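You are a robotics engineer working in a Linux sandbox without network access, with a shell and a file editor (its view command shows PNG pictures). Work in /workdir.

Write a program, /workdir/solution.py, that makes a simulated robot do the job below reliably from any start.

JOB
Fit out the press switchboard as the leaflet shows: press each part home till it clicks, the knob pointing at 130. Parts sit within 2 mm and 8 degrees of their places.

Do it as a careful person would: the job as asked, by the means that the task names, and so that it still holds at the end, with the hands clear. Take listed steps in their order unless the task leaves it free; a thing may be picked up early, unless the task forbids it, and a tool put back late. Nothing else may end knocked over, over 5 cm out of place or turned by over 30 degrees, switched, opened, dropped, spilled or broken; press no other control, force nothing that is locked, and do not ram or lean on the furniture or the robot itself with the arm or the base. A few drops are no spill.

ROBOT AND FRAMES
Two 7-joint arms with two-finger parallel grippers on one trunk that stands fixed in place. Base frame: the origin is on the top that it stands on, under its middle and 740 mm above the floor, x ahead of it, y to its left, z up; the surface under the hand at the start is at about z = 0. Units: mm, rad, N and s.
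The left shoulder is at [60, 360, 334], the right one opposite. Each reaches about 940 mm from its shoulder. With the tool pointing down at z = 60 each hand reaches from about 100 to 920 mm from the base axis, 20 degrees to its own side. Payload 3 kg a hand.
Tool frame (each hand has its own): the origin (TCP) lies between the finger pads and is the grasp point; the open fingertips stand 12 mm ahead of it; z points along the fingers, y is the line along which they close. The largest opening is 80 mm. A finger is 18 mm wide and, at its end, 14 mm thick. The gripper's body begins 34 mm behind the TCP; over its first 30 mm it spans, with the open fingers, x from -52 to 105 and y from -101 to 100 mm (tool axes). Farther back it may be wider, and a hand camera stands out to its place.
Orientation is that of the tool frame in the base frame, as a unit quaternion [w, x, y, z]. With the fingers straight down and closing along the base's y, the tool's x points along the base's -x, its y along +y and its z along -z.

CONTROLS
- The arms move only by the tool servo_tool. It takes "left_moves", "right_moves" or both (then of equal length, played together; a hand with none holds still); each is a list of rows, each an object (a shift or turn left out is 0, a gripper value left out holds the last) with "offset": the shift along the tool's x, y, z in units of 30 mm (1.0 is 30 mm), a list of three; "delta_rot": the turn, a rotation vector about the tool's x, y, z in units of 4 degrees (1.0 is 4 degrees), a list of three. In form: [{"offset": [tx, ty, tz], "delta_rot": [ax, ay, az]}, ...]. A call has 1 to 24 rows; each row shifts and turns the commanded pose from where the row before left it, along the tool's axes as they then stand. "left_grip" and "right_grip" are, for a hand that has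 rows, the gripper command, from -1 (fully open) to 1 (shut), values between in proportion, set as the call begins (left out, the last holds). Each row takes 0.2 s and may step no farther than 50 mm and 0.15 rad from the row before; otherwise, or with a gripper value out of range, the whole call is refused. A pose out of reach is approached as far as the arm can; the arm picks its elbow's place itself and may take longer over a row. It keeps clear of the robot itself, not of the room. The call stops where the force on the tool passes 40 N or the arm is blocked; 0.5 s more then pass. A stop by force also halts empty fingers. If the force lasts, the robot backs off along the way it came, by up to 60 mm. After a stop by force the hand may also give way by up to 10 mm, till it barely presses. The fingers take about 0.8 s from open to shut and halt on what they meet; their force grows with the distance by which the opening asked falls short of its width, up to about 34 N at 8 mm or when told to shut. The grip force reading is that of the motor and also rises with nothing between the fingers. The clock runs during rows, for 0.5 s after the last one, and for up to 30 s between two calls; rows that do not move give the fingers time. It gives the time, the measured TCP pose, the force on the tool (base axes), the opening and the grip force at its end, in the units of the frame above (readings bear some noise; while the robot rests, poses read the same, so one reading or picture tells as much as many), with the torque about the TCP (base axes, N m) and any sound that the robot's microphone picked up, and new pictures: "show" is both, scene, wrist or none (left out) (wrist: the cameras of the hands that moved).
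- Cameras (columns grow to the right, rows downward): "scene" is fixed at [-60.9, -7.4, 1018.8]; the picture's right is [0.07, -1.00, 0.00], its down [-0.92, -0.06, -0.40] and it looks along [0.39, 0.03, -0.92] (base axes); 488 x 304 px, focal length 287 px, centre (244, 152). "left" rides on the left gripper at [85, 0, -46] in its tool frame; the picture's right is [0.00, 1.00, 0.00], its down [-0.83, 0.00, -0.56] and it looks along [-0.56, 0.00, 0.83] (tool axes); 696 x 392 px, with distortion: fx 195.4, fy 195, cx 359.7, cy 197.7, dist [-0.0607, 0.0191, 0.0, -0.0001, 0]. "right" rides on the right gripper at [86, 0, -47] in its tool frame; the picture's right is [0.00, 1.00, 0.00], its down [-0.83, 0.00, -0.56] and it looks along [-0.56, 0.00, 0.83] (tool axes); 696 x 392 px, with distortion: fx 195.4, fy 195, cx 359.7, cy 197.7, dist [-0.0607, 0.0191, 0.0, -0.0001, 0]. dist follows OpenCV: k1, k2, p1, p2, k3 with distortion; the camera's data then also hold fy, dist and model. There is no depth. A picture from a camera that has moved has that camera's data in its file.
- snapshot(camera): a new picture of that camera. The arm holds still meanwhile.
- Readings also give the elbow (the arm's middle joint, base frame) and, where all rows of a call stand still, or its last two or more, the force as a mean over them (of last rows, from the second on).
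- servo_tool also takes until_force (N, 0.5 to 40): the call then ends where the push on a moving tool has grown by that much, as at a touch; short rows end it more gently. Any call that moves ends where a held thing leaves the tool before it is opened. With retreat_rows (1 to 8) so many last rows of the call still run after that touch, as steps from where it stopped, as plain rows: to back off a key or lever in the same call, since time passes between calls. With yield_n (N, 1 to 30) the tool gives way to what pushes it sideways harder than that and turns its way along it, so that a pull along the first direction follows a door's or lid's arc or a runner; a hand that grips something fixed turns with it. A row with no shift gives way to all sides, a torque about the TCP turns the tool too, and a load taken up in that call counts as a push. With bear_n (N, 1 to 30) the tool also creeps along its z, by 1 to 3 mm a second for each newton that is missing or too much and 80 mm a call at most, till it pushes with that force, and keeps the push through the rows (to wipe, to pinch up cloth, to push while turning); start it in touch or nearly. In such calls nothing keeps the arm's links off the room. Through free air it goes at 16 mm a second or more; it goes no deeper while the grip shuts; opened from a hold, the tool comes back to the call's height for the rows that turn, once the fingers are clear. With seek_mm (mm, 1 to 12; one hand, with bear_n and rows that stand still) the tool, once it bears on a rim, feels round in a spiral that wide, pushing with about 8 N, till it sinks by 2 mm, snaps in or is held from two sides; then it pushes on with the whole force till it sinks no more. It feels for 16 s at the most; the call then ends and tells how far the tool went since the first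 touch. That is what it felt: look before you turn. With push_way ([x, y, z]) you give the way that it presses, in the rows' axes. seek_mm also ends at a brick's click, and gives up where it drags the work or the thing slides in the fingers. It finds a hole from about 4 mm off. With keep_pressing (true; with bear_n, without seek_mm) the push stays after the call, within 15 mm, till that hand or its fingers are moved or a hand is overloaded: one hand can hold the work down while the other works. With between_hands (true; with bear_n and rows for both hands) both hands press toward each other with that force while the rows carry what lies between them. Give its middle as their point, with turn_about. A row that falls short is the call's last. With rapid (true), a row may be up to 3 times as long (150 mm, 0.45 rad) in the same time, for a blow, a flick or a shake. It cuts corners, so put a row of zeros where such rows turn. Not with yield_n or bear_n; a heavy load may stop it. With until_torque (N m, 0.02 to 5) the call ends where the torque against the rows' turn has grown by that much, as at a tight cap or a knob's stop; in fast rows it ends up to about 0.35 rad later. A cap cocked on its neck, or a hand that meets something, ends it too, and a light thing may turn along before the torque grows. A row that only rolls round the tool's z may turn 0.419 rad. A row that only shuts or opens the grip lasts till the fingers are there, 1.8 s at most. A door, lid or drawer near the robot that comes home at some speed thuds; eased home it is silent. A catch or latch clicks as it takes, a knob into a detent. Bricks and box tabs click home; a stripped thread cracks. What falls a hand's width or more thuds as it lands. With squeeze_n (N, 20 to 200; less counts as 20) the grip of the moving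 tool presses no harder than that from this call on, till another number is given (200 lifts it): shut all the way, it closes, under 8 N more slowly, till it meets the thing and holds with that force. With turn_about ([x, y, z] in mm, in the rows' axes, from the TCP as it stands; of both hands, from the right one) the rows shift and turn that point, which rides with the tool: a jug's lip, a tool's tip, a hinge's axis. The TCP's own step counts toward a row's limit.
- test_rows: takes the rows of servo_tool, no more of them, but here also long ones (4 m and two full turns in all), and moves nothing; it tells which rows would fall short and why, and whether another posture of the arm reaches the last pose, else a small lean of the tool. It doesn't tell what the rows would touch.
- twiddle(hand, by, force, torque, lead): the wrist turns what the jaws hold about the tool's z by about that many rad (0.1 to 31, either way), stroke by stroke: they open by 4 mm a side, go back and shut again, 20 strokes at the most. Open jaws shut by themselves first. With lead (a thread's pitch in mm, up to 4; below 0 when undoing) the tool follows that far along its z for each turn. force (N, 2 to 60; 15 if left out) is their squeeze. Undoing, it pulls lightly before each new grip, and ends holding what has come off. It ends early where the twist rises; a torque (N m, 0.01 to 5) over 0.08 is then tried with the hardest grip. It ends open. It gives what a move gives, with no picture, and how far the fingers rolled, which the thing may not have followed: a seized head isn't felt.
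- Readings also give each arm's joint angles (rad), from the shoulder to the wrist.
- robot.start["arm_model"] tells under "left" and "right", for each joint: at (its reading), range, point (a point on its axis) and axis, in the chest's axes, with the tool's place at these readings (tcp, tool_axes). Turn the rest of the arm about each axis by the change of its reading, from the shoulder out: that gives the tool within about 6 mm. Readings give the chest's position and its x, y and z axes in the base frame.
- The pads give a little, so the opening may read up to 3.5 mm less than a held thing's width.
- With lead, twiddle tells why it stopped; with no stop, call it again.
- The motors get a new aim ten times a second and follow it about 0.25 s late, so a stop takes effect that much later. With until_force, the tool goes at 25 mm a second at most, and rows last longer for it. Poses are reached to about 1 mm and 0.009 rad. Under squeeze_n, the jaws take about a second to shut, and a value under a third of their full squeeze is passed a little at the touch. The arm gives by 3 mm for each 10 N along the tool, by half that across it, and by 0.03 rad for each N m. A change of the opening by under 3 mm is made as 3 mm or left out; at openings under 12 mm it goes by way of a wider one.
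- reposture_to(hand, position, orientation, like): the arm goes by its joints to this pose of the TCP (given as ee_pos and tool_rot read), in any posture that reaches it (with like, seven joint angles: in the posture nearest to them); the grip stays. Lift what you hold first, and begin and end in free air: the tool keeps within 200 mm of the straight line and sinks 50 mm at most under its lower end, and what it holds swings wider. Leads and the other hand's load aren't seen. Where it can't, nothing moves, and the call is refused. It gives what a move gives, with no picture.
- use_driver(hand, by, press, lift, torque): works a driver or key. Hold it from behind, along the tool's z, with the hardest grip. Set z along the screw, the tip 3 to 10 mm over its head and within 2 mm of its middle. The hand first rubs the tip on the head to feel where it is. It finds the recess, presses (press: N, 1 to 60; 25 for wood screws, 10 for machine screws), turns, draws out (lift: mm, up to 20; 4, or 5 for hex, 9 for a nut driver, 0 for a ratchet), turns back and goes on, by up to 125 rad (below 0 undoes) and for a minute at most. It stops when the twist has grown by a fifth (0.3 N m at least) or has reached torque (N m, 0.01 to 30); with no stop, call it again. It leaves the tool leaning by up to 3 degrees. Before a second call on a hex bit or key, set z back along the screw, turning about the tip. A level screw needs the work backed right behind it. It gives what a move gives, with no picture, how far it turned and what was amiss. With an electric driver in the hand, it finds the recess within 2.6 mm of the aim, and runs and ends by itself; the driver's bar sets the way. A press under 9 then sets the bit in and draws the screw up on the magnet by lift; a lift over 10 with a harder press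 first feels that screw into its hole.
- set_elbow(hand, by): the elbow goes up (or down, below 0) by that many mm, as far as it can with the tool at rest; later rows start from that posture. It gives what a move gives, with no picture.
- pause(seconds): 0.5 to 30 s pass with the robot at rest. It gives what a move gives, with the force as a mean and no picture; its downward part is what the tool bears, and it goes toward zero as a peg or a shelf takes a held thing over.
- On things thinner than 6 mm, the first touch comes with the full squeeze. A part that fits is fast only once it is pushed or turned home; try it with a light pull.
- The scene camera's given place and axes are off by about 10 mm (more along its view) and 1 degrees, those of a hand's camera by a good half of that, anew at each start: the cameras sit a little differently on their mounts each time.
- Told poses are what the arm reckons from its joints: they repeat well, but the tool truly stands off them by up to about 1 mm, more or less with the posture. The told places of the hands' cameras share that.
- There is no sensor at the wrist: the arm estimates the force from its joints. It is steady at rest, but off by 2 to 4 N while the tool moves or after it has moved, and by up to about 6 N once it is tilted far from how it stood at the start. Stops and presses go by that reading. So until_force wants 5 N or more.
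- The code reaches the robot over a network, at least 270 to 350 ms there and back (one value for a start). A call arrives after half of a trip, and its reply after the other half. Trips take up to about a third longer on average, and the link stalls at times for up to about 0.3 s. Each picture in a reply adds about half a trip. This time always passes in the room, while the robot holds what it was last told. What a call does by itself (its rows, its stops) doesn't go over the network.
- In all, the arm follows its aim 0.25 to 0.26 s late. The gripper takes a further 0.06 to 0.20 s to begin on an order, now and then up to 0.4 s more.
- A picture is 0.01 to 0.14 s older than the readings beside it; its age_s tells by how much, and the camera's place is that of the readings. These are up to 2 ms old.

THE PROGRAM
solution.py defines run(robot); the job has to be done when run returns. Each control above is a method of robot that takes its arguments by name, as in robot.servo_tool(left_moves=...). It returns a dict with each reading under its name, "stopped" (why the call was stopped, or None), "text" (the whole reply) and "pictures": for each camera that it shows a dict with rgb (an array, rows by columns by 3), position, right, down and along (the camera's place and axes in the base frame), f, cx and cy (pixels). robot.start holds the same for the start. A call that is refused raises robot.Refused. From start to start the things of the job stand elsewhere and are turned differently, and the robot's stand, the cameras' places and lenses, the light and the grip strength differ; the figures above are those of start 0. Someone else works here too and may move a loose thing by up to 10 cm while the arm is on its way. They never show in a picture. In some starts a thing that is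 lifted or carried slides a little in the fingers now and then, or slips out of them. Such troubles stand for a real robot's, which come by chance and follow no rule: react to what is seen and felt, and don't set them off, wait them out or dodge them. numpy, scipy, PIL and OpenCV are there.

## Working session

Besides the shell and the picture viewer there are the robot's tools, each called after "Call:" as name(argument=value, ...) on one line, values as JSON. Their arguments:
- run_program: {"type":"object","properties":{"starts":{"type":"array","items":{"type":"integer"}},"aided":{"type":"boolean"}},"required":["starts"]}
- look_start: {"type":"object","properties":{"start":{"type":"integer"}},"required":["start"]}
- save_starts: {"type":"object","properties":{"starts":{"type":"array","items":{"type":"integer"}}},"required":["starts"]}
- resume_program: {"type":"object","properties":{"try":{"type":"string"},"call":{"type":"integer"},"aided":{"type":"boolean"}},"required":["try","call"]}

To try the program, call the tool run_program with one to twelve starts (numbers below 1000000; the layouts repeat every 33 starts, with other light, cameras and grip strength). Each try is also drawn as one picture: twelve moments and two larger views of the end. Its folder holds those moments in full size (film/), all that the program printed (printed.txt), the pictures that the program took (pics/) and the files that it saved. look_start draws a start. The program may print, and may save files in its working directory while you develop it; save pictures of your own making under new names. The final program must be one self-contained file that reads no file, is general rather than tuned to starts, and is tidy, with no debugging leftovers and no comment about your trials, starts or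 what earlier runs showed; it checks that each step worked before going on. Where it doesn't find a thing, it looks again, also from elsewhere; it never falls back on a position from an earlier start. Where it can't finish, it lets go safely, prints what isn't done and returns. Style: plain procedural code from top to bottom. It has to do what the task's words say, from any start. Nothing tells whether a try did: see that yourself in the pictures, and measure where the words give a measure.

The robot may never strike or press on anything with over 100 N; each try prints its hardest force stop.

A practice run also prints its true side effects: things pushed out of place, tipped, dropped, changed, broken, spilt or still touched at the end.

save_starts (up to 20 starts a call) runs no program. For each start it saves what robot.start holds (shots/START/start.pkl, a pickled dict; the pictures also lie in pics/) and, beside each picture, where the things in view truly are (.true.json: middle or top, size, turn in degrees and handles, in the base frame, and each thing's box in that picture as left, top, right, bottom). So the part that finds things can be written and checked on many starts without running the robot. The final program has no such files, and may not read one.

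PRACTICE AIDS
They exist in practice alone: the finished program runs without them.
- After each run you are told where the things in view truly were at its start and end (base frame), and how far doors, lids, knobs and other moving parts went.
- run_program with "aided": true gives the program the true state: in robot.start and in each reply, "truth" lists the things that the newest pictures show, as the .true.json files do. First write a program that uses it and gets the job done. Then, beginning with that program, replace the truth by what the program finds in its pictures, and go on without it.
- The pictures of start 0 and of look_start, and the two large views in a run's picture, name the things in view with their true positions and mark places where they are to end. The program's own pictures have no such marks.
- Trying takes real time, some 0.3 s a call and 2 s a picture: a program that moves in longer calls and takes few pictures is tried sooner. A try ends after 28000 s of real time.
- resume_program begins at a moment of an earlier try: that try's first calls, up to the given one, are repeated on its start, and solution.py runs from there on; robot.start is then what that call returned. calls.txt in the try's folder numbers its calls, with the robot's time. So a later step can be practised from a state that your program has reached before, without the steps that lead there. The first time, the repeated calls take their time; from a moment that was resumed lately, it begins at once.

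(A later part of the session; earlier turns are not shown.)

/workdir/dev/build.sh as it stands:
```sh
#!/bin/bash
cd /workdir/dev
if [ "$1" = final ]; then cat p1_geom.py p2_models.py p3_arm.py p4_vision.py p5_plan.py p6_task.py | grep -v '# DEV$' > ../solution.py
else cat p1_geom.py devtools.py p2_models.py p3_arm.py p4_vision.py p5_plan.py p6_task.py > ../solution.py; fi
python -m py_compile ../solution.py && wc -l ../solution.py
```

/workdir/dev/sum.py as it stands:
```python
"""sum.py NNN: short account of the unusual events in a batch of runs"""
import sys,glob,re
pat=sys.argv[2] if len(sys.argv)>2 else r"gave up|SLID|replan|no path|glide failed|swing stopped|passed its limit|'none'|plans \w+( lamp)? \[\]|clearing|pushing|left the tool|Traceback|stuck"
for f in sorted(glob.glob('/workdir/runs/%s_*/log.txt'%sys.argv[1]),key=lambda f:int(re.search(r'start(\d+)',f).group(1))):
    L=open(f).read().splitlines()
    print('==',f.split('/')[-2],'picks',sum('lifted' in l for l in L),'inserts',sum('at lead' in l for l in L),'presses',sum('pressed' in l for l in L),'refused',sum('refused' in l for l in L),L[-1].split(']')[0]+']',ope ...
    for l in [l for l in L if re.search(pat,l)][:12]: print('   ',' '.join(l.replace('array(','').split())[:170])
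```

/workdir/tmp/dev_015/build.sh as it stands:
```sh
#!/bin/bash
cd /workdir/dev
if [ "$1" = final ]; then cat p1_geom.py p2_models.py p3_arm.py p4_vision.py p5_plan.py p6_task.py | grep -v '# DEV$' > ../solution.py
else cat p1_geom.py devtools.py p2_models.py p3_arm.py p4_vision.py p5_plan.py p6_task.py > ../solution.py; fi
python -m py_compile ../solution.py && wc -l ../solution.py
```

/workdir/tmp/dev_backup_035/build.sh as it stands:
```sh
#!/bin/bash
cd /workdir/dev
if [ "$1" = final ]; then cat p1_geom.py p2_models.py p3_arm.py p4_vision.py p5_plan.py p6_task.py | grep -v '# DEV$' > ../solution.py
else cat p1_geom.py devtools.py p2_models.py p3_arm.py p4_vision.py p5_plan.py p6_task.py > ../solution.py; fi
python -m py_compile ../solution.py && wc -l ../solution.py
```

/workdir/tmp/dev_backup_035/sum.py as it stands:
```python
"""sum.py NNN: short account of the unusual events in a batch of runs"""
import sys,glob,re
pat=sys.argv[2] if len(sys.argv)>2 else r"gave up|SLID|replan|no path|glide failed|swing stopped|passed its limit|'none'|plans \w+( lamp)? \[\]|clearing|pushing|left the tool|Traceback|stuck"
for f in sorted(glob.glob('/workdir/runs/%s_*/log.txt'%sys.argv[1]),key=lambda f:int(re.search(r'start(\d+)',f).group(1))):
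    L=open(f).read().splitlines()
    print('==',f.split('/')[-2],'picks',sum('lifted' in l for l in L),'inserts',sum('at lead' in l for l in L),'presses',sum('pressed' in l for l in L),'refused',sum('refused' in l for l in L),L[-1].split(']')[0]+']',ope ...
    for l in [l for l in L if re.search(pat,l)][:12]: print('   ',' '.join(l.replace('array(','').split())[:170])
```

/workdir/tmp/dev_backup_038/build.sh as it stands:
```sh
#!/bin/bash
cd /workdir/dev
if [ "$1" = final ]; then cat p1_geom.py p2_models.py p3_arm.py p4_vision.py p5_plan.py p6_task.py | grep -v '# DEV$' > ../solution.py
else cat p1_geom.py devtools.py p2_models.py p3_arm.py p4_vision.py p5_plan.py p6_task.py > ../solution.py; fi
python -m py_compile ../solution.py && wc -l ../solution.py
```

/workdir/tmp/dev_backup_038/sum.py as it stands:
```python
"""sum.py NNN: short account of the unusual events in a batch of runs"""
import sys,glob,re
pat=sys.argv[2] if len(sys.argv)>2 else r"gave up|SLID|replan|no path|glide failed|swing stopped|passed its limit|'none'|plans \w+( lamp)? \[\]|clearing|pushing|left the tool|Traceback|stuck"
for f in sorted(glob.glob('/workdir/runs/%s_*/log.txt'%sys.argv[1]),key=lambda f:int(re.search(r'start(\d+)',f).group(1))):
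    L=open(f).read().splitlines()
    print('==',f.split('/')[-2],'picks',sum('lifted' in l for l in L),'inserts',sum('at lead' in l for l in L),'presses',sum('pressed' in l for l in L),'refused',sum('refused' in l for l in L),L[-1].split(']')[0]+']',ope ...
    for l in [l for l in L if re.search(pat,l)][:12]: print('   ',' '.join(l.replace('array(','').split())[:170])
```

```bash
cd /workdir; export OMP_NUM_THREADS=1 OPENBLAS_NUM_THREADS=1; cat tmp/sp0.txt tmp/sp1.txt | sort -n | cut -c1-200; (for s in 1 2; do python tmp/simplan.py "range(0,33,2)" $s; done > tmp/sq0.txt 2>&1 &  for s in 1 2; do python tmp/simplan.py "range(1,33,2)" $s; done > tmp/sq1.txt 2>&1 & ) 
```

```text
0_None ok 12 70s F7 (R6) (T2) (F8) F5 R5 T1 (Rl9) Rl4 Gl4 K4 C2
1_None ok 12 40s (F8) F4 (F8) F4 R4 (T5) T2 Rl6 (Gl8) Gl5 K3 C1
2_None ok 8 8s F5 F6 R3 T7 Rl5 Gl6 K2 C1
3_None ok 12 41s (T3) (F7) F5 (F9) F4 (R8) R2 T2 Rl6 Gl5 K2 C1
4_None ok 13 54s (R7) (T5) (F8) F4 (F8) F4 R3 T1 (Rl8) Rl5 Gl5 K3 C1
5_None ok 13 49s (F6) F4 (F7) F4 (R4) R2 (T4) T2 Rl3 (Gl9) Gl6 K6 C2
6_None ok 16 74s (F11) F7 (R7) (T5) (F9) F4 R2 T2 (Rl6) Rl4 (Gl7) Gl5 (K17) (K7) K1 C2
7_None ok 11 28s F7 (T2) (F7) F4 R6 T0 Rl5 Gl6 K2 (C2) C1
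8_None ok 10 14s F3 (F6) F4 R5 T6 (Rl7) Rl4 Gl6 K4 C3
9_None ok 12 53s (T2) (F11) F6 (F14) F6 R4 T0 (Rl8) Rl4 Gl5 K5 C1
10_None ok 12 40s F1 (F11) F5 (R3) R2 (T8) T0 Rl4 (Gl7) Gl6 K4 C2
11_None ok 13 43s (F12) F5 (F15) F6 (R10) R2 T4 (Gl7) (Rl11) Rl5 Gl5 K4 C1
12_None ok 13 41s (T4) F5 (F11) F4 (R6) R2 T0 Rl6 (Gl6) Gl5 K5 (C2) C1
13_None ok 12 32s (F10) F6 (F11) F7 (R5) R2 T6 (Rl7) Rl4 Gl5 K3 C1
14_None ok 11 20s (F6) F4 (F9) F4 R5 T5 (Rl7) Rl5 Gl6 K3 C1
15_None ok 12 28s (F7) F4 (F10) F4 R5 (T11) T1 Rl4 (Gl8) Gl5 K6 C3
16_None ok 12 22s F5 (F8) F4 (R7) R2 T4 Rl5 Gl5 (K6) K2 (C2) C1
17_None ok 12 35s (F10) F6 (F12) F6 (R9) R3 T4 (Rl9) Rl4 Gl5 K4 C1
18_None ok 13 36s (F9) F6 (F11) F6 (R5) R3 (T4) T2 Rl5 Gl4 K3 (C1) C1
19_None ok 11 25s (F11) F6 (F12) F6 R6 T2 (Rl8) Rl5 Gl6 K3 C1
20_None ok 11 22s (F9) F5 (F9) F5 R2 (T5) T2 Rl3 Gl6 K2 C1
21_None ok 15 51s (F7) F5 (F7) F5 (R5) R2 T2 (Rl7) Rl4 (Gl7) Gl5 (K21) (K5) K2 C4
22_None ok 15 39s (F5) F4 (F5) F4 (R3) R2 (T11) T2 (Rl8) Rl4 (Gl8) Gl5 (K7) K2 C1
23_None ok 15 31s (F6) F5 (F7) F4 (R3) R2 (T5) T2 (Rl7) Rl4 (Gl9) Gl5 K3 (C4) C1
24_None ok 13 48s (F10) F5 (T3) (F11) F7 R5 T1 (Rl8) Rl5 (Gl9) Gl5 K3 C1
25_None ok 13 37s (F8) F4 F~ (F9) F6 R4 (T10) T3 Rl8 (Gl13) Gl5 K3 C1
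26_None ok 12 32s F5 (F8) F4 R5 (T6) T2 (Rl7) Rl4 (Gl11) Gl5 K2 C1
27_None ok 12 36s F6 (F10) F5 (R6) R2 T3 (Rl9) Rl4 (Gl10) Gl5 K3 C2
28_None ok 14 69s F5 F~ (F7) F4 R6 T1 (Rl24) (Rl9) Rl4 (Gl7) Gl5 (K6) K4 C3
29_None ok 12 32s F3 (F10) F6 (R6) R2 T3 Rl6 (Gl6) Gl5 K2 (C1) C1
30_None ok 11 22s (F9) F5 F~ (F8) F5 R4 T3 Rl7 Gl7 K2 C5
31_None ok 11 20s F5 (F15) F6 R5 T5 (Rl7) Rl4 (Gl7) Gl4 K5 C4
32_None ok 11 25s F2 (F5) F4 (R9) R2 T3 (Rl6) Rl4 Gl5 K3 C2
```

```bash
cd /workdir; dev/build.sh
```

```text
2189 ../solution.py
```

Call:
run_program(starts=[240,212,213,214,215,216,217,218,219,220,221,222])

```text
start 240: the program ran to its end; ended at 1125 s after 535 calls; force stops 0; side effects: none; picture: runs/041_start240/film.png
truly, at the start (base frame, mm): fuse carrier middle [206.0, 117.0, 19.0], turned -128.0 degrees; fuse carrier middle [212.0, 249.0, 12.0], turned 180.0 degrees; heater relay middle [351.0, 454.0, 27.0], turned 108.0 degrees; press timer middle [425.0, 290.0, 49.0], turned -90.0 degrees; red pilot lamp middle [145.0, -199.0, 11.0], turned 143.0 degrees; green pilot lamp middle [309.0, -222.0, 23.0], turned -167.0 degrees; heat knob middle [253.0, -312.0, 16.0], turned 44.0 degrees; terminal cover middle [387.0, -157.0, 23.0], turned 27.0 degrees; switchboard leaflet middle [626.0, -122.0, 133.0], turned -90.0 degrees; press switchboard middle [365.0, 80.0, 41.0], turned -90.0 degrees; blue work shorts middle [626.0, 419.0, 33.0], its own corners (two of the hem, then the upper outer ends) [[574.0, 428.0, 1.0], [579.0, 311.0, 1.0], [687.0, 297.0, 3.0], [714.0, 446.0, 3.0]], the middle of its top edge [642.0, 341.0, 1.0], 18% lying open; electrical parts board middle [365.0, 80.0, 13.0], turned -90.0 degrees
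truly, at the end (base frame, mm): fuse carrier middle [406.0, 142.0, 74.0], turned 90.0 degrees; fuse carrier middle [406.0, 192.0, 74.0], turned 90.0 degrees; heater relay middle [410.0, 70.0, 82.0], turned -90.0 degrees; press timer middle [410.0, -12.0, 89.0], turned -90.0 degrees; red pilot lamp middle [317.0, 192.0, 70.0], turned -14.0 degrees; green pilot lamp middle [317.0, 142.0, 70.0], turned -139.0 degrees; heat knob middle [313.0, 70.0, 65.0], turned -90.0 degrees; terminal cover middle [313.0, -12.0, 63.0], turned 90.0 degrees
All parts have clicked home.

start 212: the program ran to its end; ended at 1036 s after 528 calls; force stops 0; side effects: none; picture: runs/041_start212/film.png
truly, at the start (base frame, mm): fuse carrier middle [212.0, 230.0, 12.0], turned -180.0 degrees; fuse carrier middle [384.0, 251.0, 24.0], turned 80.0 degrees; heater relay middle [239.0, 364.0, 27.0], turned -163.0 degrees; press timer middle [467.0, 322.0, 34.0], turned 85.0 degrees; red pilot lamp middle [231.0, -203.0, 23.0], turned 112.0 degrees; green pilot lamp middle [147.0, 5.0, 11.0], turned -94.0 degrees; heat knob middle [239.0, -276.0, 22.0], turned 14.0 degrees; terminal cover middle [354.0, -141.0, 23.0], turned -144.0 degrees; switchboard leaflet middle [619.0, -145.0, 133.0], turned -89.0 degrees; blue work shorts middle [626.0, 419.0, 33.0], its own corners (two of the hem, then the upper outer ends) [[574.0, 428.0, 1.0], [579.0, 311.0, 1.0], [687.0, 297.0, 3.0], [714.0, 446.0, 3.0]], the middle of its top edge [642.0, 341.0, 1.0], 18% lying open; press switchboard middle [365.0, 80.0, 41.0], turned -90.0 degrees; electrical parts board middle [365.0, 80.0, 13.0], turned -90.0 degrees
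truly, at the end (base frame, mm): fuse carrier middle [405.0, 192.0, 74.0], turned 90.0 degrees; fuse carrier middle [405.0, 142.0, 74.0], turned 90.0 degrees; heater relay middle [410.0, 70.0, 82.0], turned -90.0 degrees; press timer middle [410.0, -12.0, 89.0], turned -90.0 degrees; red pilot lamp middle [317.0, 192.0, 70.0], turned -138.0 degrees; green pilot lamp middle [317.0, 142.0, 70.0], turned 31.0 degrees; heat knob middle [313.0, 70.0, 65.0], turned -88.0 degrees; terminal cover middle [313.0, -12.0, 63.0], turned -90.0 degrees
All parts have clicked home.

start 213: the program ran to its end; ended at 1026 s after 502 calls; force stops 0; side effects: none; picture: runs/041_start213/film.png
truly, at the start (base frame, mm): fuse carrier middle [417.0, -105.0, 24.0], turned -146.0 degrees; fuse carrier middle [403.0, 1.0, 24.0], turned 2.0 degrees; heater relay middle [291.0, -41.0, 27.0], turned 67.0 degrees; press timer middle [156.0, -256.0, 30.0], turned 173.0 degrees; red pilot lamp middle [232.0, -740.0, 23.0], turned 174.0 degrees; green pilot lamp middle [116.0, -569.0, 11.0], turned -45.0 degrees; heat knob middle [203.0, -591.0, 22.0], turned 75.0 degrees; terminal cover middle [398.0, -615.0, 23.0], turned -90.0 degrees; blue work shorts middle [576.0, -31.0, 33.0], its own corners (two of the hem, then the upper outer ends) [[524.0, -22.0, 1.0], [529.0, -139.0, 1.0], [637.0, -153.0, 3.0], [664.0, -4.0, 3.0]], the middle of its top edge [592.0, -109.0, 1.0], 18% lying open
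truly, at the end (base frame, mm): fuse carrier middle [355.0, -258.0, 74.0], turned 90.0 degrees; fuse carrier middle [356.0, -308.0, 74.0], turned 90.0 degrees; heater relay middle [360.0, -380.0, 82.0], turned -90.0 degrees; press timer middle [360.0, -462.0, 89.0], turned -90.0 degrees; red pilot lamp middle [267.0, -258.0, 70.0], turned 96.0 degrees; green pilot lamp middle [267.0, -308.0, 70.0], turned -124.0 degrees; heat knob middle [263.0, -380.0, 65.0], turned -87.0 degrees; terminal cover middle [263.0, -462.0, 63.0], turned -90.0 degrees
All parts have clicked home.

start 214: the program ran to its end; ended at 903 s after 470 calls; force stops 0; side effects: none; picture: runs/041_start214/film.png
truly, at the start (base frame, mm): fuse carrier middle [231.0, -159.0, 24.0], turned 112.0 degrees; fuse carrier middle [412.0, -75.0, 24.0], turned -160.0 degrees; heater relay middle [209.0, -254.0, 23.0], turned -180.0 degrees; press timer middle [469.0, -240.0, 34.0], turned -33.0 degrees; red pilot lamp middle [240.0, -671.0, 23.0], turned -134.0 degrees; green pilot lamp middle [313.0, -736.0, 23.0], turned -65.0 degrees; heat knob middle [204.0, -788.0, 15.0], turned 90.0 degrees; terminal cover middle [466.0, -662.0, 23.0], turned -19.0 degrees; blue work shorts middle [626.0, -80.0, 33.0], its own corners (two of the hem, then the upper outer ends) [[574.0, -72.0, 1.0], [579.0, -189.0, 1.0], [687.0, -203.0, 3.0], [714.0, -54.0, 3.0]], the middle of its top edge [642.0, -158.0, 1.0], 18% lying open; green tray middle [380.0, 242.0, 20.0], turned -90.0 degrees
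truly, at the end (base frame, mm): fuse carrier middle [406.0, -358.0, 74.0], turned 90.0 degrees; fuse carrier middle [406.0, -308.0, 74.0], turned 90.0 degrees; heater relay middle [410.0, -430.0, 82.0], turned -90.0 degrees; press timer middle [410.0, -512.0, 89.0], turned -90.0 degrees; red pilot lamp middle [317.0, -308.0, 70.0], turned 94.0 degrees; green pilot lamp middle [317.0, -358.0, 70.0], turned 62.0 degrees; heat knob middle [313.0, -430.0, 65.0], turned -89.0 degrees; terminal cover middle [313.0, -512.0, 63.0], turned -90.0 degrees
All parts have clicked home.

start 215: the program ran to its end; ended at 1078 s after 518 calls; force stops 1, the hardest at 40 N; side effects: none; picture: runs/041_start215/film.png
truly, at the start (base frame, mm): fuse carrier middle [253.0, 285.0, 24.0], turned -102.0 degrees; fuse carrier middle [354.0, 226.0, 24.0], turned -2.0 degrees; heater relay middle [528.0, 144.0, 21.0], turned 0.0 degrees; press timer middle [349.0, 348.0, 34.0], turned 97.0 degrees; red pilot lamp middle [196.0, -247.0, 11.0], turned 171.0 degrees; green pilot lamp middle [310.0, -325.0, 23.0], turned -78.0 degrees; heat knob middle [262.0, -420.0, 10.0], turned 17.0 degrees; terminal cover middle [439.0, -247.0, 23.0], turned -63.0 degrees; switchboard leaflet middle [610.0, -220.0, 133.0], turned -90.0 degrees; blue work shorts middle [626.0, 319.0, 33.0], its own corners (two of the hem, then the upper outer ends) [[574.0, 328.0, 1.0], [579.0, 211.0, 1.0], [687.0, 197.0, 3.0], [714.0, 346.0, 3.0]], the middle of its top edge [642.0, 241.0, 1.0], 18% lying open; press switchboard middle [365.0, -20.0, 41.0], turned -90.0 degrees
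truly, at the end (base frame, mm): fuse carrier middle [405.0, 92.0, 74.0], turned 90.0 degrees; fuse carrier middle [405.0, 42.0, 74.0], turned 90.0 degrees; heater relay middle [410.0, -30.0, 82.0], turned -90.0 degrees; press timer middle [410.0, -112.0, 89.0], turned -90.0 degrees; red pilot lamp middle [317.0, 92.0, 70.0], turned -49.0 degrees; green pilot lamp middle [317.0, 42.0, 70.0], turned 48.0 degrees; heat knob middle [313.0, -30.0, 65.0], turned -90.0 degrees; terminal cover middle [313.0, -112.0, 63.0], turned -90.0 degrees
All parts have clicked home.

start 216: the program ran to its end; ended at 1337 s after 644 calls; force stops 0; side effects: none; picture: runs/041_start216/film.png
truly, at the start (base frame, mm): fuse carrier middle [356.0, 269.0, 24.0], turned -53.0 degrees; fuse carrier middle [209.0, 66.0, 19.0], turned -125.0 degrees; heater relay middle [234.0, 170.0, 27.0], turned 165.0 degrees; press timer middle [313.0, 410.0, 34.0], turned 134.0 degrees; red pilot lamp middle [302.0, -342.0, 11.0], turned -151.0 degrees; green pilot lamp middle [307.0, -257.0, 23.0], turned 144.0 degrees; heat knob middle [253.0, -288.0, 22.0], turned -161.0 degrees; terminal cover middle [456.0, -98.0, 23.0], turned 159.0 degrees; switchboard leaflet middle [619.0, -120.0, 133.0], turned -91.0 degrees; blue work shorts middle [626.0, 419.0, 33.0], its own corners (two of the hem, then the upper outer ends) [[574.0, 428.0, 1.0], [579.0, 311.0, 1.0], [687.0, 297.0, 3.0], [714.0, 446.0, 3.0]], the middle of its top edge [642.0, 341.0, 1.0], 18% lying open
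truly, at the end (base frame, mm): fuse carrier middle [405.0, 192.0, 74.0], turned 90.0 degrees; fuse carrier middle [406.0, 142.0, 74.0], turned -90.0 degrees; heater relay middle [410.0, 70.0, 82.0], turned -90.0 degrees; press timer middle [410.0, -12.0, 89.0], turned -90.0 degrees; red pilot lamp middle [317.0, 192.0, 70.0], turned -37.0 degrees; green pilot lamp middle [317.0, 142.0, 70.0], turned -162.0 degrees; heat knob middle [313.0, 70.0, 65.0], turned -90.0 degrees; terminal cover middle [313.0, -12.0, 63.0], turned -90.0 degrees
All parts have clicked home.

start 217: the program ran to its end; ended at 1108 s after 538 calls; force stops 1, the hardest at 40 N; side effects: none; picture: runs/041_start217/film.png
truly, at the start (base frame, mm): fuse carrier middle [203.0, 261.0, 19.0], turned 167.0 degrees; fuse carrier middle [438.0, 415.0, 24.0], turned 73.0 degrees; heater relay middle [401.0, 482.0, 21.0], turned 90.0 degrees; press timer middle [312.0, 441.0, 34.0], turned 80.0 degrees; red pilot lamp middle [274.0, -312.0, 14.0], turned 38.0 degrees; green pilot lamp middle [230.0, -152.0, 23.0], turned -98.0 degrees; heat knob middle [237.0, -289.0, 22.0], turned -64.0 degrees; terminal cover middle [377.0, -124.0, 23.0], turned 6.0 degrees; switchboard leaflet middle [617.0, -145.0, 133.0], turned -89.0 degrees; press switchboard middle [365.0, 80.0, 41.0], turned -90.0 degrees; blue work shorts middle [626.0, 419.0, 33.0], its own corners (two of the hem, then the upper outer ends) [[574.0, 428.0, 1.0], [579.0, 311.0, 1.0], [687.0, 297.0, 3.0], [714.0, 446.0, 3.0]], the middle of its top edge [642.0, 341.0, 1.0], 18% lying open; electrical parts board middle [365.0, 80.0, 13.0], turned -90.0 degrees
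truly, at the end (base frame, mm): fuse carrier middle [406.0, 142.0, 74.0], turned -90.0 degrees; fuse carrier middle [406.0, 192.0, 74.0], turned 90.0 degrees; heater relay middle [410.0, 70.0, 82.0], turned -90.0 degrees; press timer middle [410.0, -12.0, 89.0], turned -90.0 degrees; red pilot lamp middle [317.0, 192.0, 70.0], turned 81.0 degrees; green pilot lamp middle [317.0, 142.0, 70.0], turned -123.0 degrees; heat knob middle [313.0, 70.0, 65.0], turned -90.0 degrees; terminal cover middle [313.0, -12.0, 63.0], turned -90.0 degrees
All parts have clicked home.

start 218: the program crashed; ended at 862 s after 430 calls; force stops 0; side effects: none; picture: runs/041_start218/film.png
truly, at the start (base frame, mm): fuse carrier middle [248.0, -149.0, 24.0], turned 72.0 degrees; fuse carrier middle [165.0, -499.0, 12.0], turned -178.0 degrees; heater relay middle [313.0, -98.0, 27.0], turned -50.0 degrees; press timer middle [472.0, -198.0, 34.0], turned 5.0 degrees; red pilot lamp middle [276.0, -598.0, 23.0], turned -28.0 degrees; green pilot lamp middle [254.0, -734.0, 23.0], turned -172.0 degrees; heat knob middle [240.0, -782.0, 22.0], turned 102.0 degrees; terminal cover middle [418.0, -629.0, 23.0], turned 47.0 degrees; blue work shorts middle [626.0, -80.0, 33.0], its own corners (two of the hem, then the upper outer ends) [[574.0, -72.0, 1.0], [579.0, -189.0, 1.0], [687.0, -203.0, 3.0], [714.0, -54.0, 3.0]], the middle of its top edge [642.0, -158.0, 1.0], 18% lying open; press switchboard middle [365.0, -420.0, 41.0], turned -90.0 degrees; electrical parts board middle [365.0, -420.0, 13.0], turned -90.0 degrees; switchboard leaflet middle [623.0, -659.0, 133.0], turned -88.0 degrees; green tray middle [380.0, 242.0, 20.0], turned -90.0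 degrees
truly, at the end (base frame, mm): fuse carrier middle [406.0, -358.0, 74.0], turned 90.0 degrees; fuse carrier middle [405.0, -308.0, 74.0], turned -90.0 degrees; heater relay middle [410.0, -430.0, 82.0], turned -90.0 degrees; press timer middle [411.0, -512.0, 89.0], turned -90.0 degrees; red pilot lamp middle [276.0, -598.0, 23.0], turned -28.0 degrees; green pilot lamp middle [254.0, -734.0, 23.0], turned -172.0 degrees; heat knob middle [240.0, -782.0, 22.0], turned 102.0 degrees; terminal cover middle [418.0, -629.0, 23.0], turned 47.0 degrees; switchboard leaflet middle [623.0, -659.0, 133.0], turned -88.0 degrees; press switchboard middle [365.0, -420.0, 41.0], turned -90.0 degrees; electrical parts board middle [365.0, -420.0, 13.0], turned -90.0 degrees
Traceback (most recent call last):
  File "solution.py", line 2185, in run
    while to_do and fit_part(job, to_do[0][0]):
                    ~~~~~~~~^^^^^^^^^^^^^^^^^^
  File "solution.py", line 2156, in fit_part
    if not make_a_move(job, kind):
           ~~~~~~~~~~~^^^^^^^^^^^
  File "solution.py", line 2138, in make_a_move
    part, leg = next_leg(job, kind)
                ~~~~~~~~^^^^^^^^^^^
  File "solution.py", line 1642, in next_leg
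    leg = leg_or_shove(job, part, leg)
  File "solution.py", line 1629, in leg_or_shove
    return leg if leg and part["misses"] % 3 < 2 else plan_shove(job, part) or leg
                                                      ~~~~~~~~~~^^^^^^^^^^^
  File "solution.py", line 1595, in plan_shove
    ease = min(15, cost_of(easiest_leg(job, takes, blocks, job["hands"], False, 15)))
                           ~~~~~~~~~~~^^^^^^^^^^^^^^^^^^^^^^^^^^^^^^^^^^^^^^^^^^^^^
  File "solution.py", line 1384, in easiest_leg
    ends, end_costs = ways_down(job, hand, target @ grasp["tool"], HOVER if seated else LIFT, blocks)
                      ~~~~~~~~~^^^^^^^^^^^^^^^^^^^^^^^^^^^^^^^^^^^^^^^^^^^^^^^^^^^^^^^^^^^^^^^^^^^^^^
  File "solution.py", line 1371, in ways_down
    if key not in job["ways"]:
                  ~~~^^^^^^^^
KeyError: 'ways'

start 219: the program ran to its end; ended at 1327 s after 680 calls; force stops 0; side effects: none; picture: runs/041_start219/film.png
truly, at the start (base frame, mm): fuse carrier middle [244.0, -83.0, 24.0], turned -145.0 degrees; fuse carrier middle [471.0, -41.0, 24.0], turned -179.0 degrees; heater relay middle [208.0, -151.0, 23.0], turned 180.0 degrees; press timer middle [346.0, -27.0, 34.0], turned 121.0 degrees; red pilot lamp middle [230.0, -778.0, 15.0], turned 66.0 degrees; green pilot lamp middle [264.0, -578.0, 23.0], turned 11.0 degrees; heat knob middle [184.0, -717.0, 10.0], turned -84.0 degrees; terminal cover middle [335.0, -602.0, 23.0], turned -53.0 degrees; blue work shorts middle [626.0, -30.0, 33.0], its own corners (two of the hem, then the upper outer ends) [[574.0, -22.0, 1.0], [579.0, -139.0, 1.0], [687.0, -153.0, 3.0], [714.0, -4.0, 3.0]], the middle of its top edge [642.0, -108.0, 1.0], 18% lying open;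 switchboard leaflet middle [620.0, -582.0, 133.0], turned -93.0 degrees; press switchboard middle [365.0, -370.0, 41.0], turned -90.0 degrees; electrical parts board middle [365.0, -370.0, 13.0], turned -90.0 degrees; green tray middle [380.0, 292.0, 20.0], turned -90.0 degrees
truly, at the end (base frame, mm): fuse carrier middle [406.0, -308.0, 74.0], turned 90.0 degrees; fuse carrier middle [406.0, -258.0, 74.0], turned 90.0 degrees; heater relay middle [410.0, -380.0, 82.0], turned -90.0 degrees; press timer middle [410.0, -462.0, 89.0], turned -90.0 degrees; red pilot lamp middle [317.0, -258.0, 70.0], turned -19.0 degrees; green pilot lamp middle [317.0, -308.0, 70.0], turned 49.0 degrees; heat knob middle [313.0, -380.0, 65.0], turned -90.0 degrees; terminal cover middle [313.0, -462.0, 63.0], turned -90.0 degrees
All parts have clicked home.

start 220: the program ran to its end; ended at 1294 s after 643 calls; force stops 0; side effects: none; picture: runs/041_start220/film.png
truly, at the start (base frame, mm): fuse carrier middle [459.0, 28.0, 12.0], turned 81.0 degrees; fuse carrier middle [272.0, -33.0, 24.0], turned -48.0 degrees; heater relay middle [450.0, -115.0, 27.0], turned -140.0 degrees; press timer middle [224.0, -347.0, 34.0], turned 177.0 degrees; red pilot lamp middle [204.0, -558.0, 16.0], turned 175.0 degrees; green pilot lamp middle [198.0, -620.0, 11.0], turned 158.0 degrees; heat knob middle [205.0, -715.0, 16.0], turned 84.0 degrees; terminal cover middle [430.0, -645.0, 23.0], turned -126.0 degrees; blue work shorts middle [626.0, -30.0, 33.0], its own corners (two of the hem, then the upper outer ends) [[574.0, -22.0, 1.0], [579.0, -139.0, 1.0], [687.0, -153.0, 3.0], [714.0, -4.0, 3.0]], the middle of its top edge [642.0, -108.0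, 1.0], 18% lying open
truly, at the end (base frame, mm): fuse carrier middle [406.0, -258.0, 74.0], turned 90.0 degrees; fuse carrier middle [406.0, -308.0, 74.0], turned 90.0 degrees; heater relay middle [410.0, -380.0, 82.0], turned -90.0 degrees; press timer middle [410.0, -462.0, 89.0], turned -90.0 degrees; red pilot lamp middle [317.0, -258.0, 70.0], turned 101.0 degrees; green pilot lamp middle [317.0, -308.0, 70.0], turned -17.0 degrees; heat knob middle [313.0, -380.0, 65.0], turned -90.0 degrees; terminal cover middle [313.0, -462.0, 63.0], turned -91.0 degrees
All parts have clicked home.

start 221: the program ran to its end; ended at 1396 s after 689 calls; force stops 0; side effects: none; picture: runs/041_start221/film.png
truly, at the start (base frame, mm): fuse carrier middle [273.0, -120.0, 24.0], turned -150.0 degrees; fuse carrier middle [418.0, -269.0, 24.0], turned 176.0 degrees; heater relay middle [200.0, -169.0, 27.0], turned 116.0 degrees; press timer middle [190.0, -304.0, 34.0], turned 161.0 degrees; red pilot lamp middle [249.0, -772.0, 23.0], turned 75.0 degrees; green pilot lamp middle [156.0, -674.0, 11.0], turned 13.0 degrees; heat knob middle [186.0, -810.0, 22.0], turned 87.0 degrees; terminal cover middle [400.0, -672.0, 23.0], turned 9.0 degrees; blue work shorts middle [576.0, -131.0, 33.0], its own corners (two of the hem, then the upper outer ends) [[524.0, -122.0, 1.0], [529.0, -239.0, 1.0], [637.0, -253.0, 3.0], [664.0, -104.0, 3.0]], the middle of its top edge [592.0, -209.0, 1.0], 18% lying open; green tray middle [330.0, 192.0, 20.0], turned -90.0 degrees
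truly, at the end (base frame, mm): fuse carrier middle [356.0, -408.0, 74.0], turned 90.0 degrees; fuse carrier middle [356.0, -358.0, 74.0], turned -90.0 degrees; heater relay middle [360.0, -480.0, 82.0], turned -90.0 degrees; press timer middle [360.0, -562.0, 89.0], turned -90.0 degrees; red pilot lamp middle [267.0, -358.0, 70.0], turned 76.0 degrees; green pilot lamp middle [267.0, -408.0, 70.0], turned -91.0 degrees; heat knob middle [263.0, -480.0, 65.0], turned -89.0 degrees; terminal cover middle [263.0, -562.0, 63.0], turned 90.0 degrees; pressed foil bowl middle [254.0, 791.0, 17.0], turned -90.0 degrees
All parts have clicked home.

start 222: the program ran to its end; ended at 1641 s after 761 calls; force stops 1, the hardest at 40 N; side effects: none; picture: runs/041_start222/film.png
truly, at the start (base frame, mm): fuse carrier middle [186.0, 126.0, 19.0], turned -149.0 degrees; fuse carrier middle [472.0, 308.0, 24.0], turned 4.0 degrees; heater relay middle [329.0, 343.0, 27.0], turned 70.0 degrees; press timer middle [400.0, 383.0, 28.0], turned 90.0 degrees; red pilot lamp middle [267.0, -207.0, 23.0], turned 132.0 degrees; green pilot lamp middle [214.0, -401.0, 11.0], turned 179.0 degrees; heat knob middle [240.0, -263.0, 22.0], turned 14.0 degrees; terminal cover middle [386.0, -202.0, 23.0], turned 14.0 degrees; switchboard leaflet middle [618.0, -225.0, 133.0], turned -92.0 degrees; blue work shorts middle [626.0, 319.0, 33.0], its own corners (two of the hem, then the upper outer ends) [[574.0, 328.0, 1.0], [579.0, 211.0, 1.0], [687.0, 197.0, 3.0], [714.0, 346.0, 3.0]], the middle of its top edge [642.0, 241.0, 1.0], 18% lying open; press switchboard middle [365.0, -20.0, 41.0], turned -90.0 degrees; electrical parts board middle [365.0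, -20.0, 13.0], turned -90.0 degrees
truly, at the end (base frame, mm): fuse carrier middle [406.0, 42.0, 74.0], turned -90.0 degrees; fuse carrier middle [406.0, 92.0, 74.0], turned 90.0 degrees; heater relay middle [410.0, -30.0, 82.0], turned -90.0 degrees; press timer middle [410.0, -112.0, 89.0], turned -90.0 degrees; red pilot lamp middle [317.0, 92.0, 70.0], turned 175.0 degrees; green pilot lamp middle [317.0, 42.0, 70.0], turned -167.0 degrees; heat knob middle [313.0, -30.0, 65.0], turned -89.0 degrees; terminal cover middle [313.0, -112.0, 63.0], turned 90.0 degrees
All parts have clicked home.
```

```bash
cd /workdir; python dev/sum.py 041 | tail -60; grep -c . tmp/sq0.txt tmp/sq1.txt; grep -E "FAIL|CRASH|NONE" tmp/sq0.txt tmp/sq1.txt | head -20
```

```text
    [743|60|v63] in hand 0.18 -15 SLID
    [743|60|v63] replan none
    [752|60|v63] gave up red lamp 18.9 True [ 312.3 -242.9 114.2] ['snap'] None
== 041_start213 picks 12 inserts 8 presses 7 refused 0 [1015|79|v71] All parts have clicked home.
== 041_start214 picks 12 inserts 8 presses 6 refused 0 [898|69|v73] All parts have clicked home.
== 041_start215 picks 12 inserts 8 presses 7 refused 1 [1068|94|v79] All parts have clicked home.
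    [1003|91|v77] pressed [ 0.2 0.4 -1.3] [-0.1 0. -0.1] ['snap'] stopped in row 2 (right hand): the force on the tool passed its limit at 40 N (the readings are from after t
== 041_start216 picks 15 inserts 9 presses 7 refused 0 [1328|121|v97] All parts have clicked home.
    [346|34|v43] in hand 0.09 -86 SLID
    [346|34|v43] gave up fuse 0.0 False [406.5 151.1 135.5] [] None
== 041_start217 picks 12 inserts 8 presses 7 refused 0 [1099|83|v75] All parts have clicked home.
    [1032|80|v73] pressed [0.2 0.6 0.2] [ 0.1 0.1 -0. ] ['snap'] stopped in row 3 (left hand): the force on the tool passed its limit at 40 N (the readings are from after the
== 041_start218 picks 7 inserts 4 presses 4 refused 0 [861|77|v96] key not in job["ways"]:
                  ~~~^^^^^^^^
KeyError: 'ways'
    [657|58|v57] plans red lamp ['none']
    [657|59|v57] stuck red lamp
    [725|64|v70] plans red lamp ['none']
    [725|65|v70] stuck red lamp
    [792|71|v83] plans red lamp ['none']
    [792|71|v83] stuck red lamp
    [861|77|v96] plans red lamp ['none']
== 041_start219 picks 17 inserts 8 presses 6 refused 0 [1315|128|v110] All parts have clicked home.
    [523|51|v58] gave up relay 0.0 False [ 204.9 -154.3 96.6] ['snap'] stopped in row 5 (left hand): the held thing left the tool; the commanded pose is now the measured one
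    [704|65|v69] in hand 0.08 -107 SLID
    [704|65|v69] gave up timer 0.0 False [ 410.2 -464. 154.7] ['snap'] None
== 041_start220 picks 16 inserts 8 presses 7 refused 4 [1284|98|v89] All parts have clicked home.
    [788|69|v62] glide failed right None [0.5 0.3 0.2] [0. 0. 0.1]
    [802|69|v62] glide failed right None [-0. 0.6 0.1] [ 0.2 -0. -0.2]
    [815|69|v62] glide failed right None [-0.4 0.6 -0.2] [0.1 0. 0. ]
    [815|71|v62] replan right w21 cost 7.5 c27>b22 az-123 lay [-102. 337. 23.] [ 1. -0. -0.] THEN right w21 cost 3.7 c26>b68 az83
    [996|80|v73] in hand 0.16 -24 SLID
    [996|80|v73] replan none
    [1006|80|v73] gave up green lamp 18.8 True [256.6 -20.3 114.8] ['snap'] None
== 041_start221 picks 19 inserts 8 presses 7 refused 1 [1386|112|v100] All parts have clicked home.
    [418|37|v47] swing stopped right [-0.6 0.6 1.5 2.5 -0.9 1.4 -0.5] [-0.337, 0.506, 1.278, 2.442, -0.824, 1.405, -0.23] stopped (right hand): the held thing left the tool; 
    [420|37|v47] gave up fuse 0.0 False [ 317.4 -115.2 129.6] ['snap'] stopped (right hand): the held thing left the tool; the commanded pose is now the measured one
    [544|48|v53] swing stopped left [ 0.2 0.6 1. 2.2 -0.8 0.7 -2.7] [0.23, 0.583, 1.037, 2.22, -0.771, 0.738, -2.709] stopped (left hand): the held thing left the tool; the c
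    [546|48|v53] gave up relay 0.0 False [ 216.7 -159.4 131.8] ['snap', 'thud'] stopped (left hand): the held thing left the tool; the commanded pose is now the measured one
    [601|51|v58] in hand 0.14 -49 SLID
    [601|51|v58] replan none
    [613|51|v58] gave up relay 35.6 True [ 209.1 -125.7 116.8] ['snap', 'thud'] None
    [683|55|v63] in hand 0.13 -51 SLID
    [683|56|v63] replan right w36 cost 6.5 c30>c30 az60 lay [-28. 326. 27.] [-0. 1. -0.] THEN right w36 cost 1.9 b50>c40 az-90
== 041_start222 picks 18 inserts 12 presses 9 refused 8 [1631|140|v111] All parts have clicked home.
    [191|18|v33] no path right [-0.55, -1.04, 1.3, 2.98, 1.03, 1.46, -3.29] [-0.21, -1.58, 1.57, 2.98, 1.2, 1.63, -0.75]
    [357|61|v43] clearing timer left w44 cost 3.4 c18>b56 az-30 lay [-220. 140. 11.] [-0. -0. -1.] THEN right w44 cost 1.4 c8>c8 az-0
    [483|68|v48] gave up fuse 0.0 False [468.1 308.4 110.1] ['snap'] stopped in row 5 (left hand): the held thing left the tool; the commanded pose is now the measured one
    [1305|121|v91] pushed [-2.5 -1.2 14.2] [0. 0.1 0.6] [] stopped in row 10 (right hand): the force on the tool passed its limit at 40 N (the readings are from after the sto
    [1307|123|v91] replan right w59 cost 5.1 b39>b38 az60 lay [ 34. -329. 27.] [-1. -0. -0.] THEN right w59 cost 3.2 b38>c52 az-180
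    [1333|123|v91] glide failed right None [-0. -0.3 0.2] [-0. 0. -0.]
    [1350|123|v91] glide failed right None [ 0.6 -0.2 -0.9] [-0. 0.1 -0.1]
    [1364|123|v91] glide failed right None [ 0.5 -0.1 -1.1] [-0.2 0.1 0. ]
    [1364|127|v91] replan right w59 cost 4.0 b39>c30 az-49 lay [ 41. -224. 21.] [-0.4 0.1 -0.9] THEN left w59 cost 1.0 b0>b0 az-16
    [1375|127|v91] glide failed right None [ 0.6 -0.5 -0.6] [-0.1 0.1 0.1]
    [1382|127|v91] glide failed right None [ 0.4 -0.2 -0.9] [-0.1 0.1 0.2]
    [1386|127|v91] glide failed right None [ 1.1 -0.1 -0.9] [-0.2 -0.1 -0. ]
== 041_start240 picks 13 inserts 8 presses 8 refused 0 [1115|108|v75] All parts have clicked home.
    [392|59|v43] clearing relay left w36 cost 5.3 b26>b26 az-60 lay [-228. -106. 15.] [-0. 1. -0.] THEN left w36 cost 3.6 c30>b60 az-90
    [470|80|v47] clearing timer left w44 cost 2.3 b20>b20 az60 lay [ 60. -320. 23.] [-0. -0. -1.] THEN right w44 cost 0.7 b0>c0 az-119
tmp/sq0.txt:12
tmp/sq1.txt:15
tmp/sq1.txt:17_1 FAIL 9 26s (F10) F6 (F15) F6 R! NONE NONE NONE NONE
```

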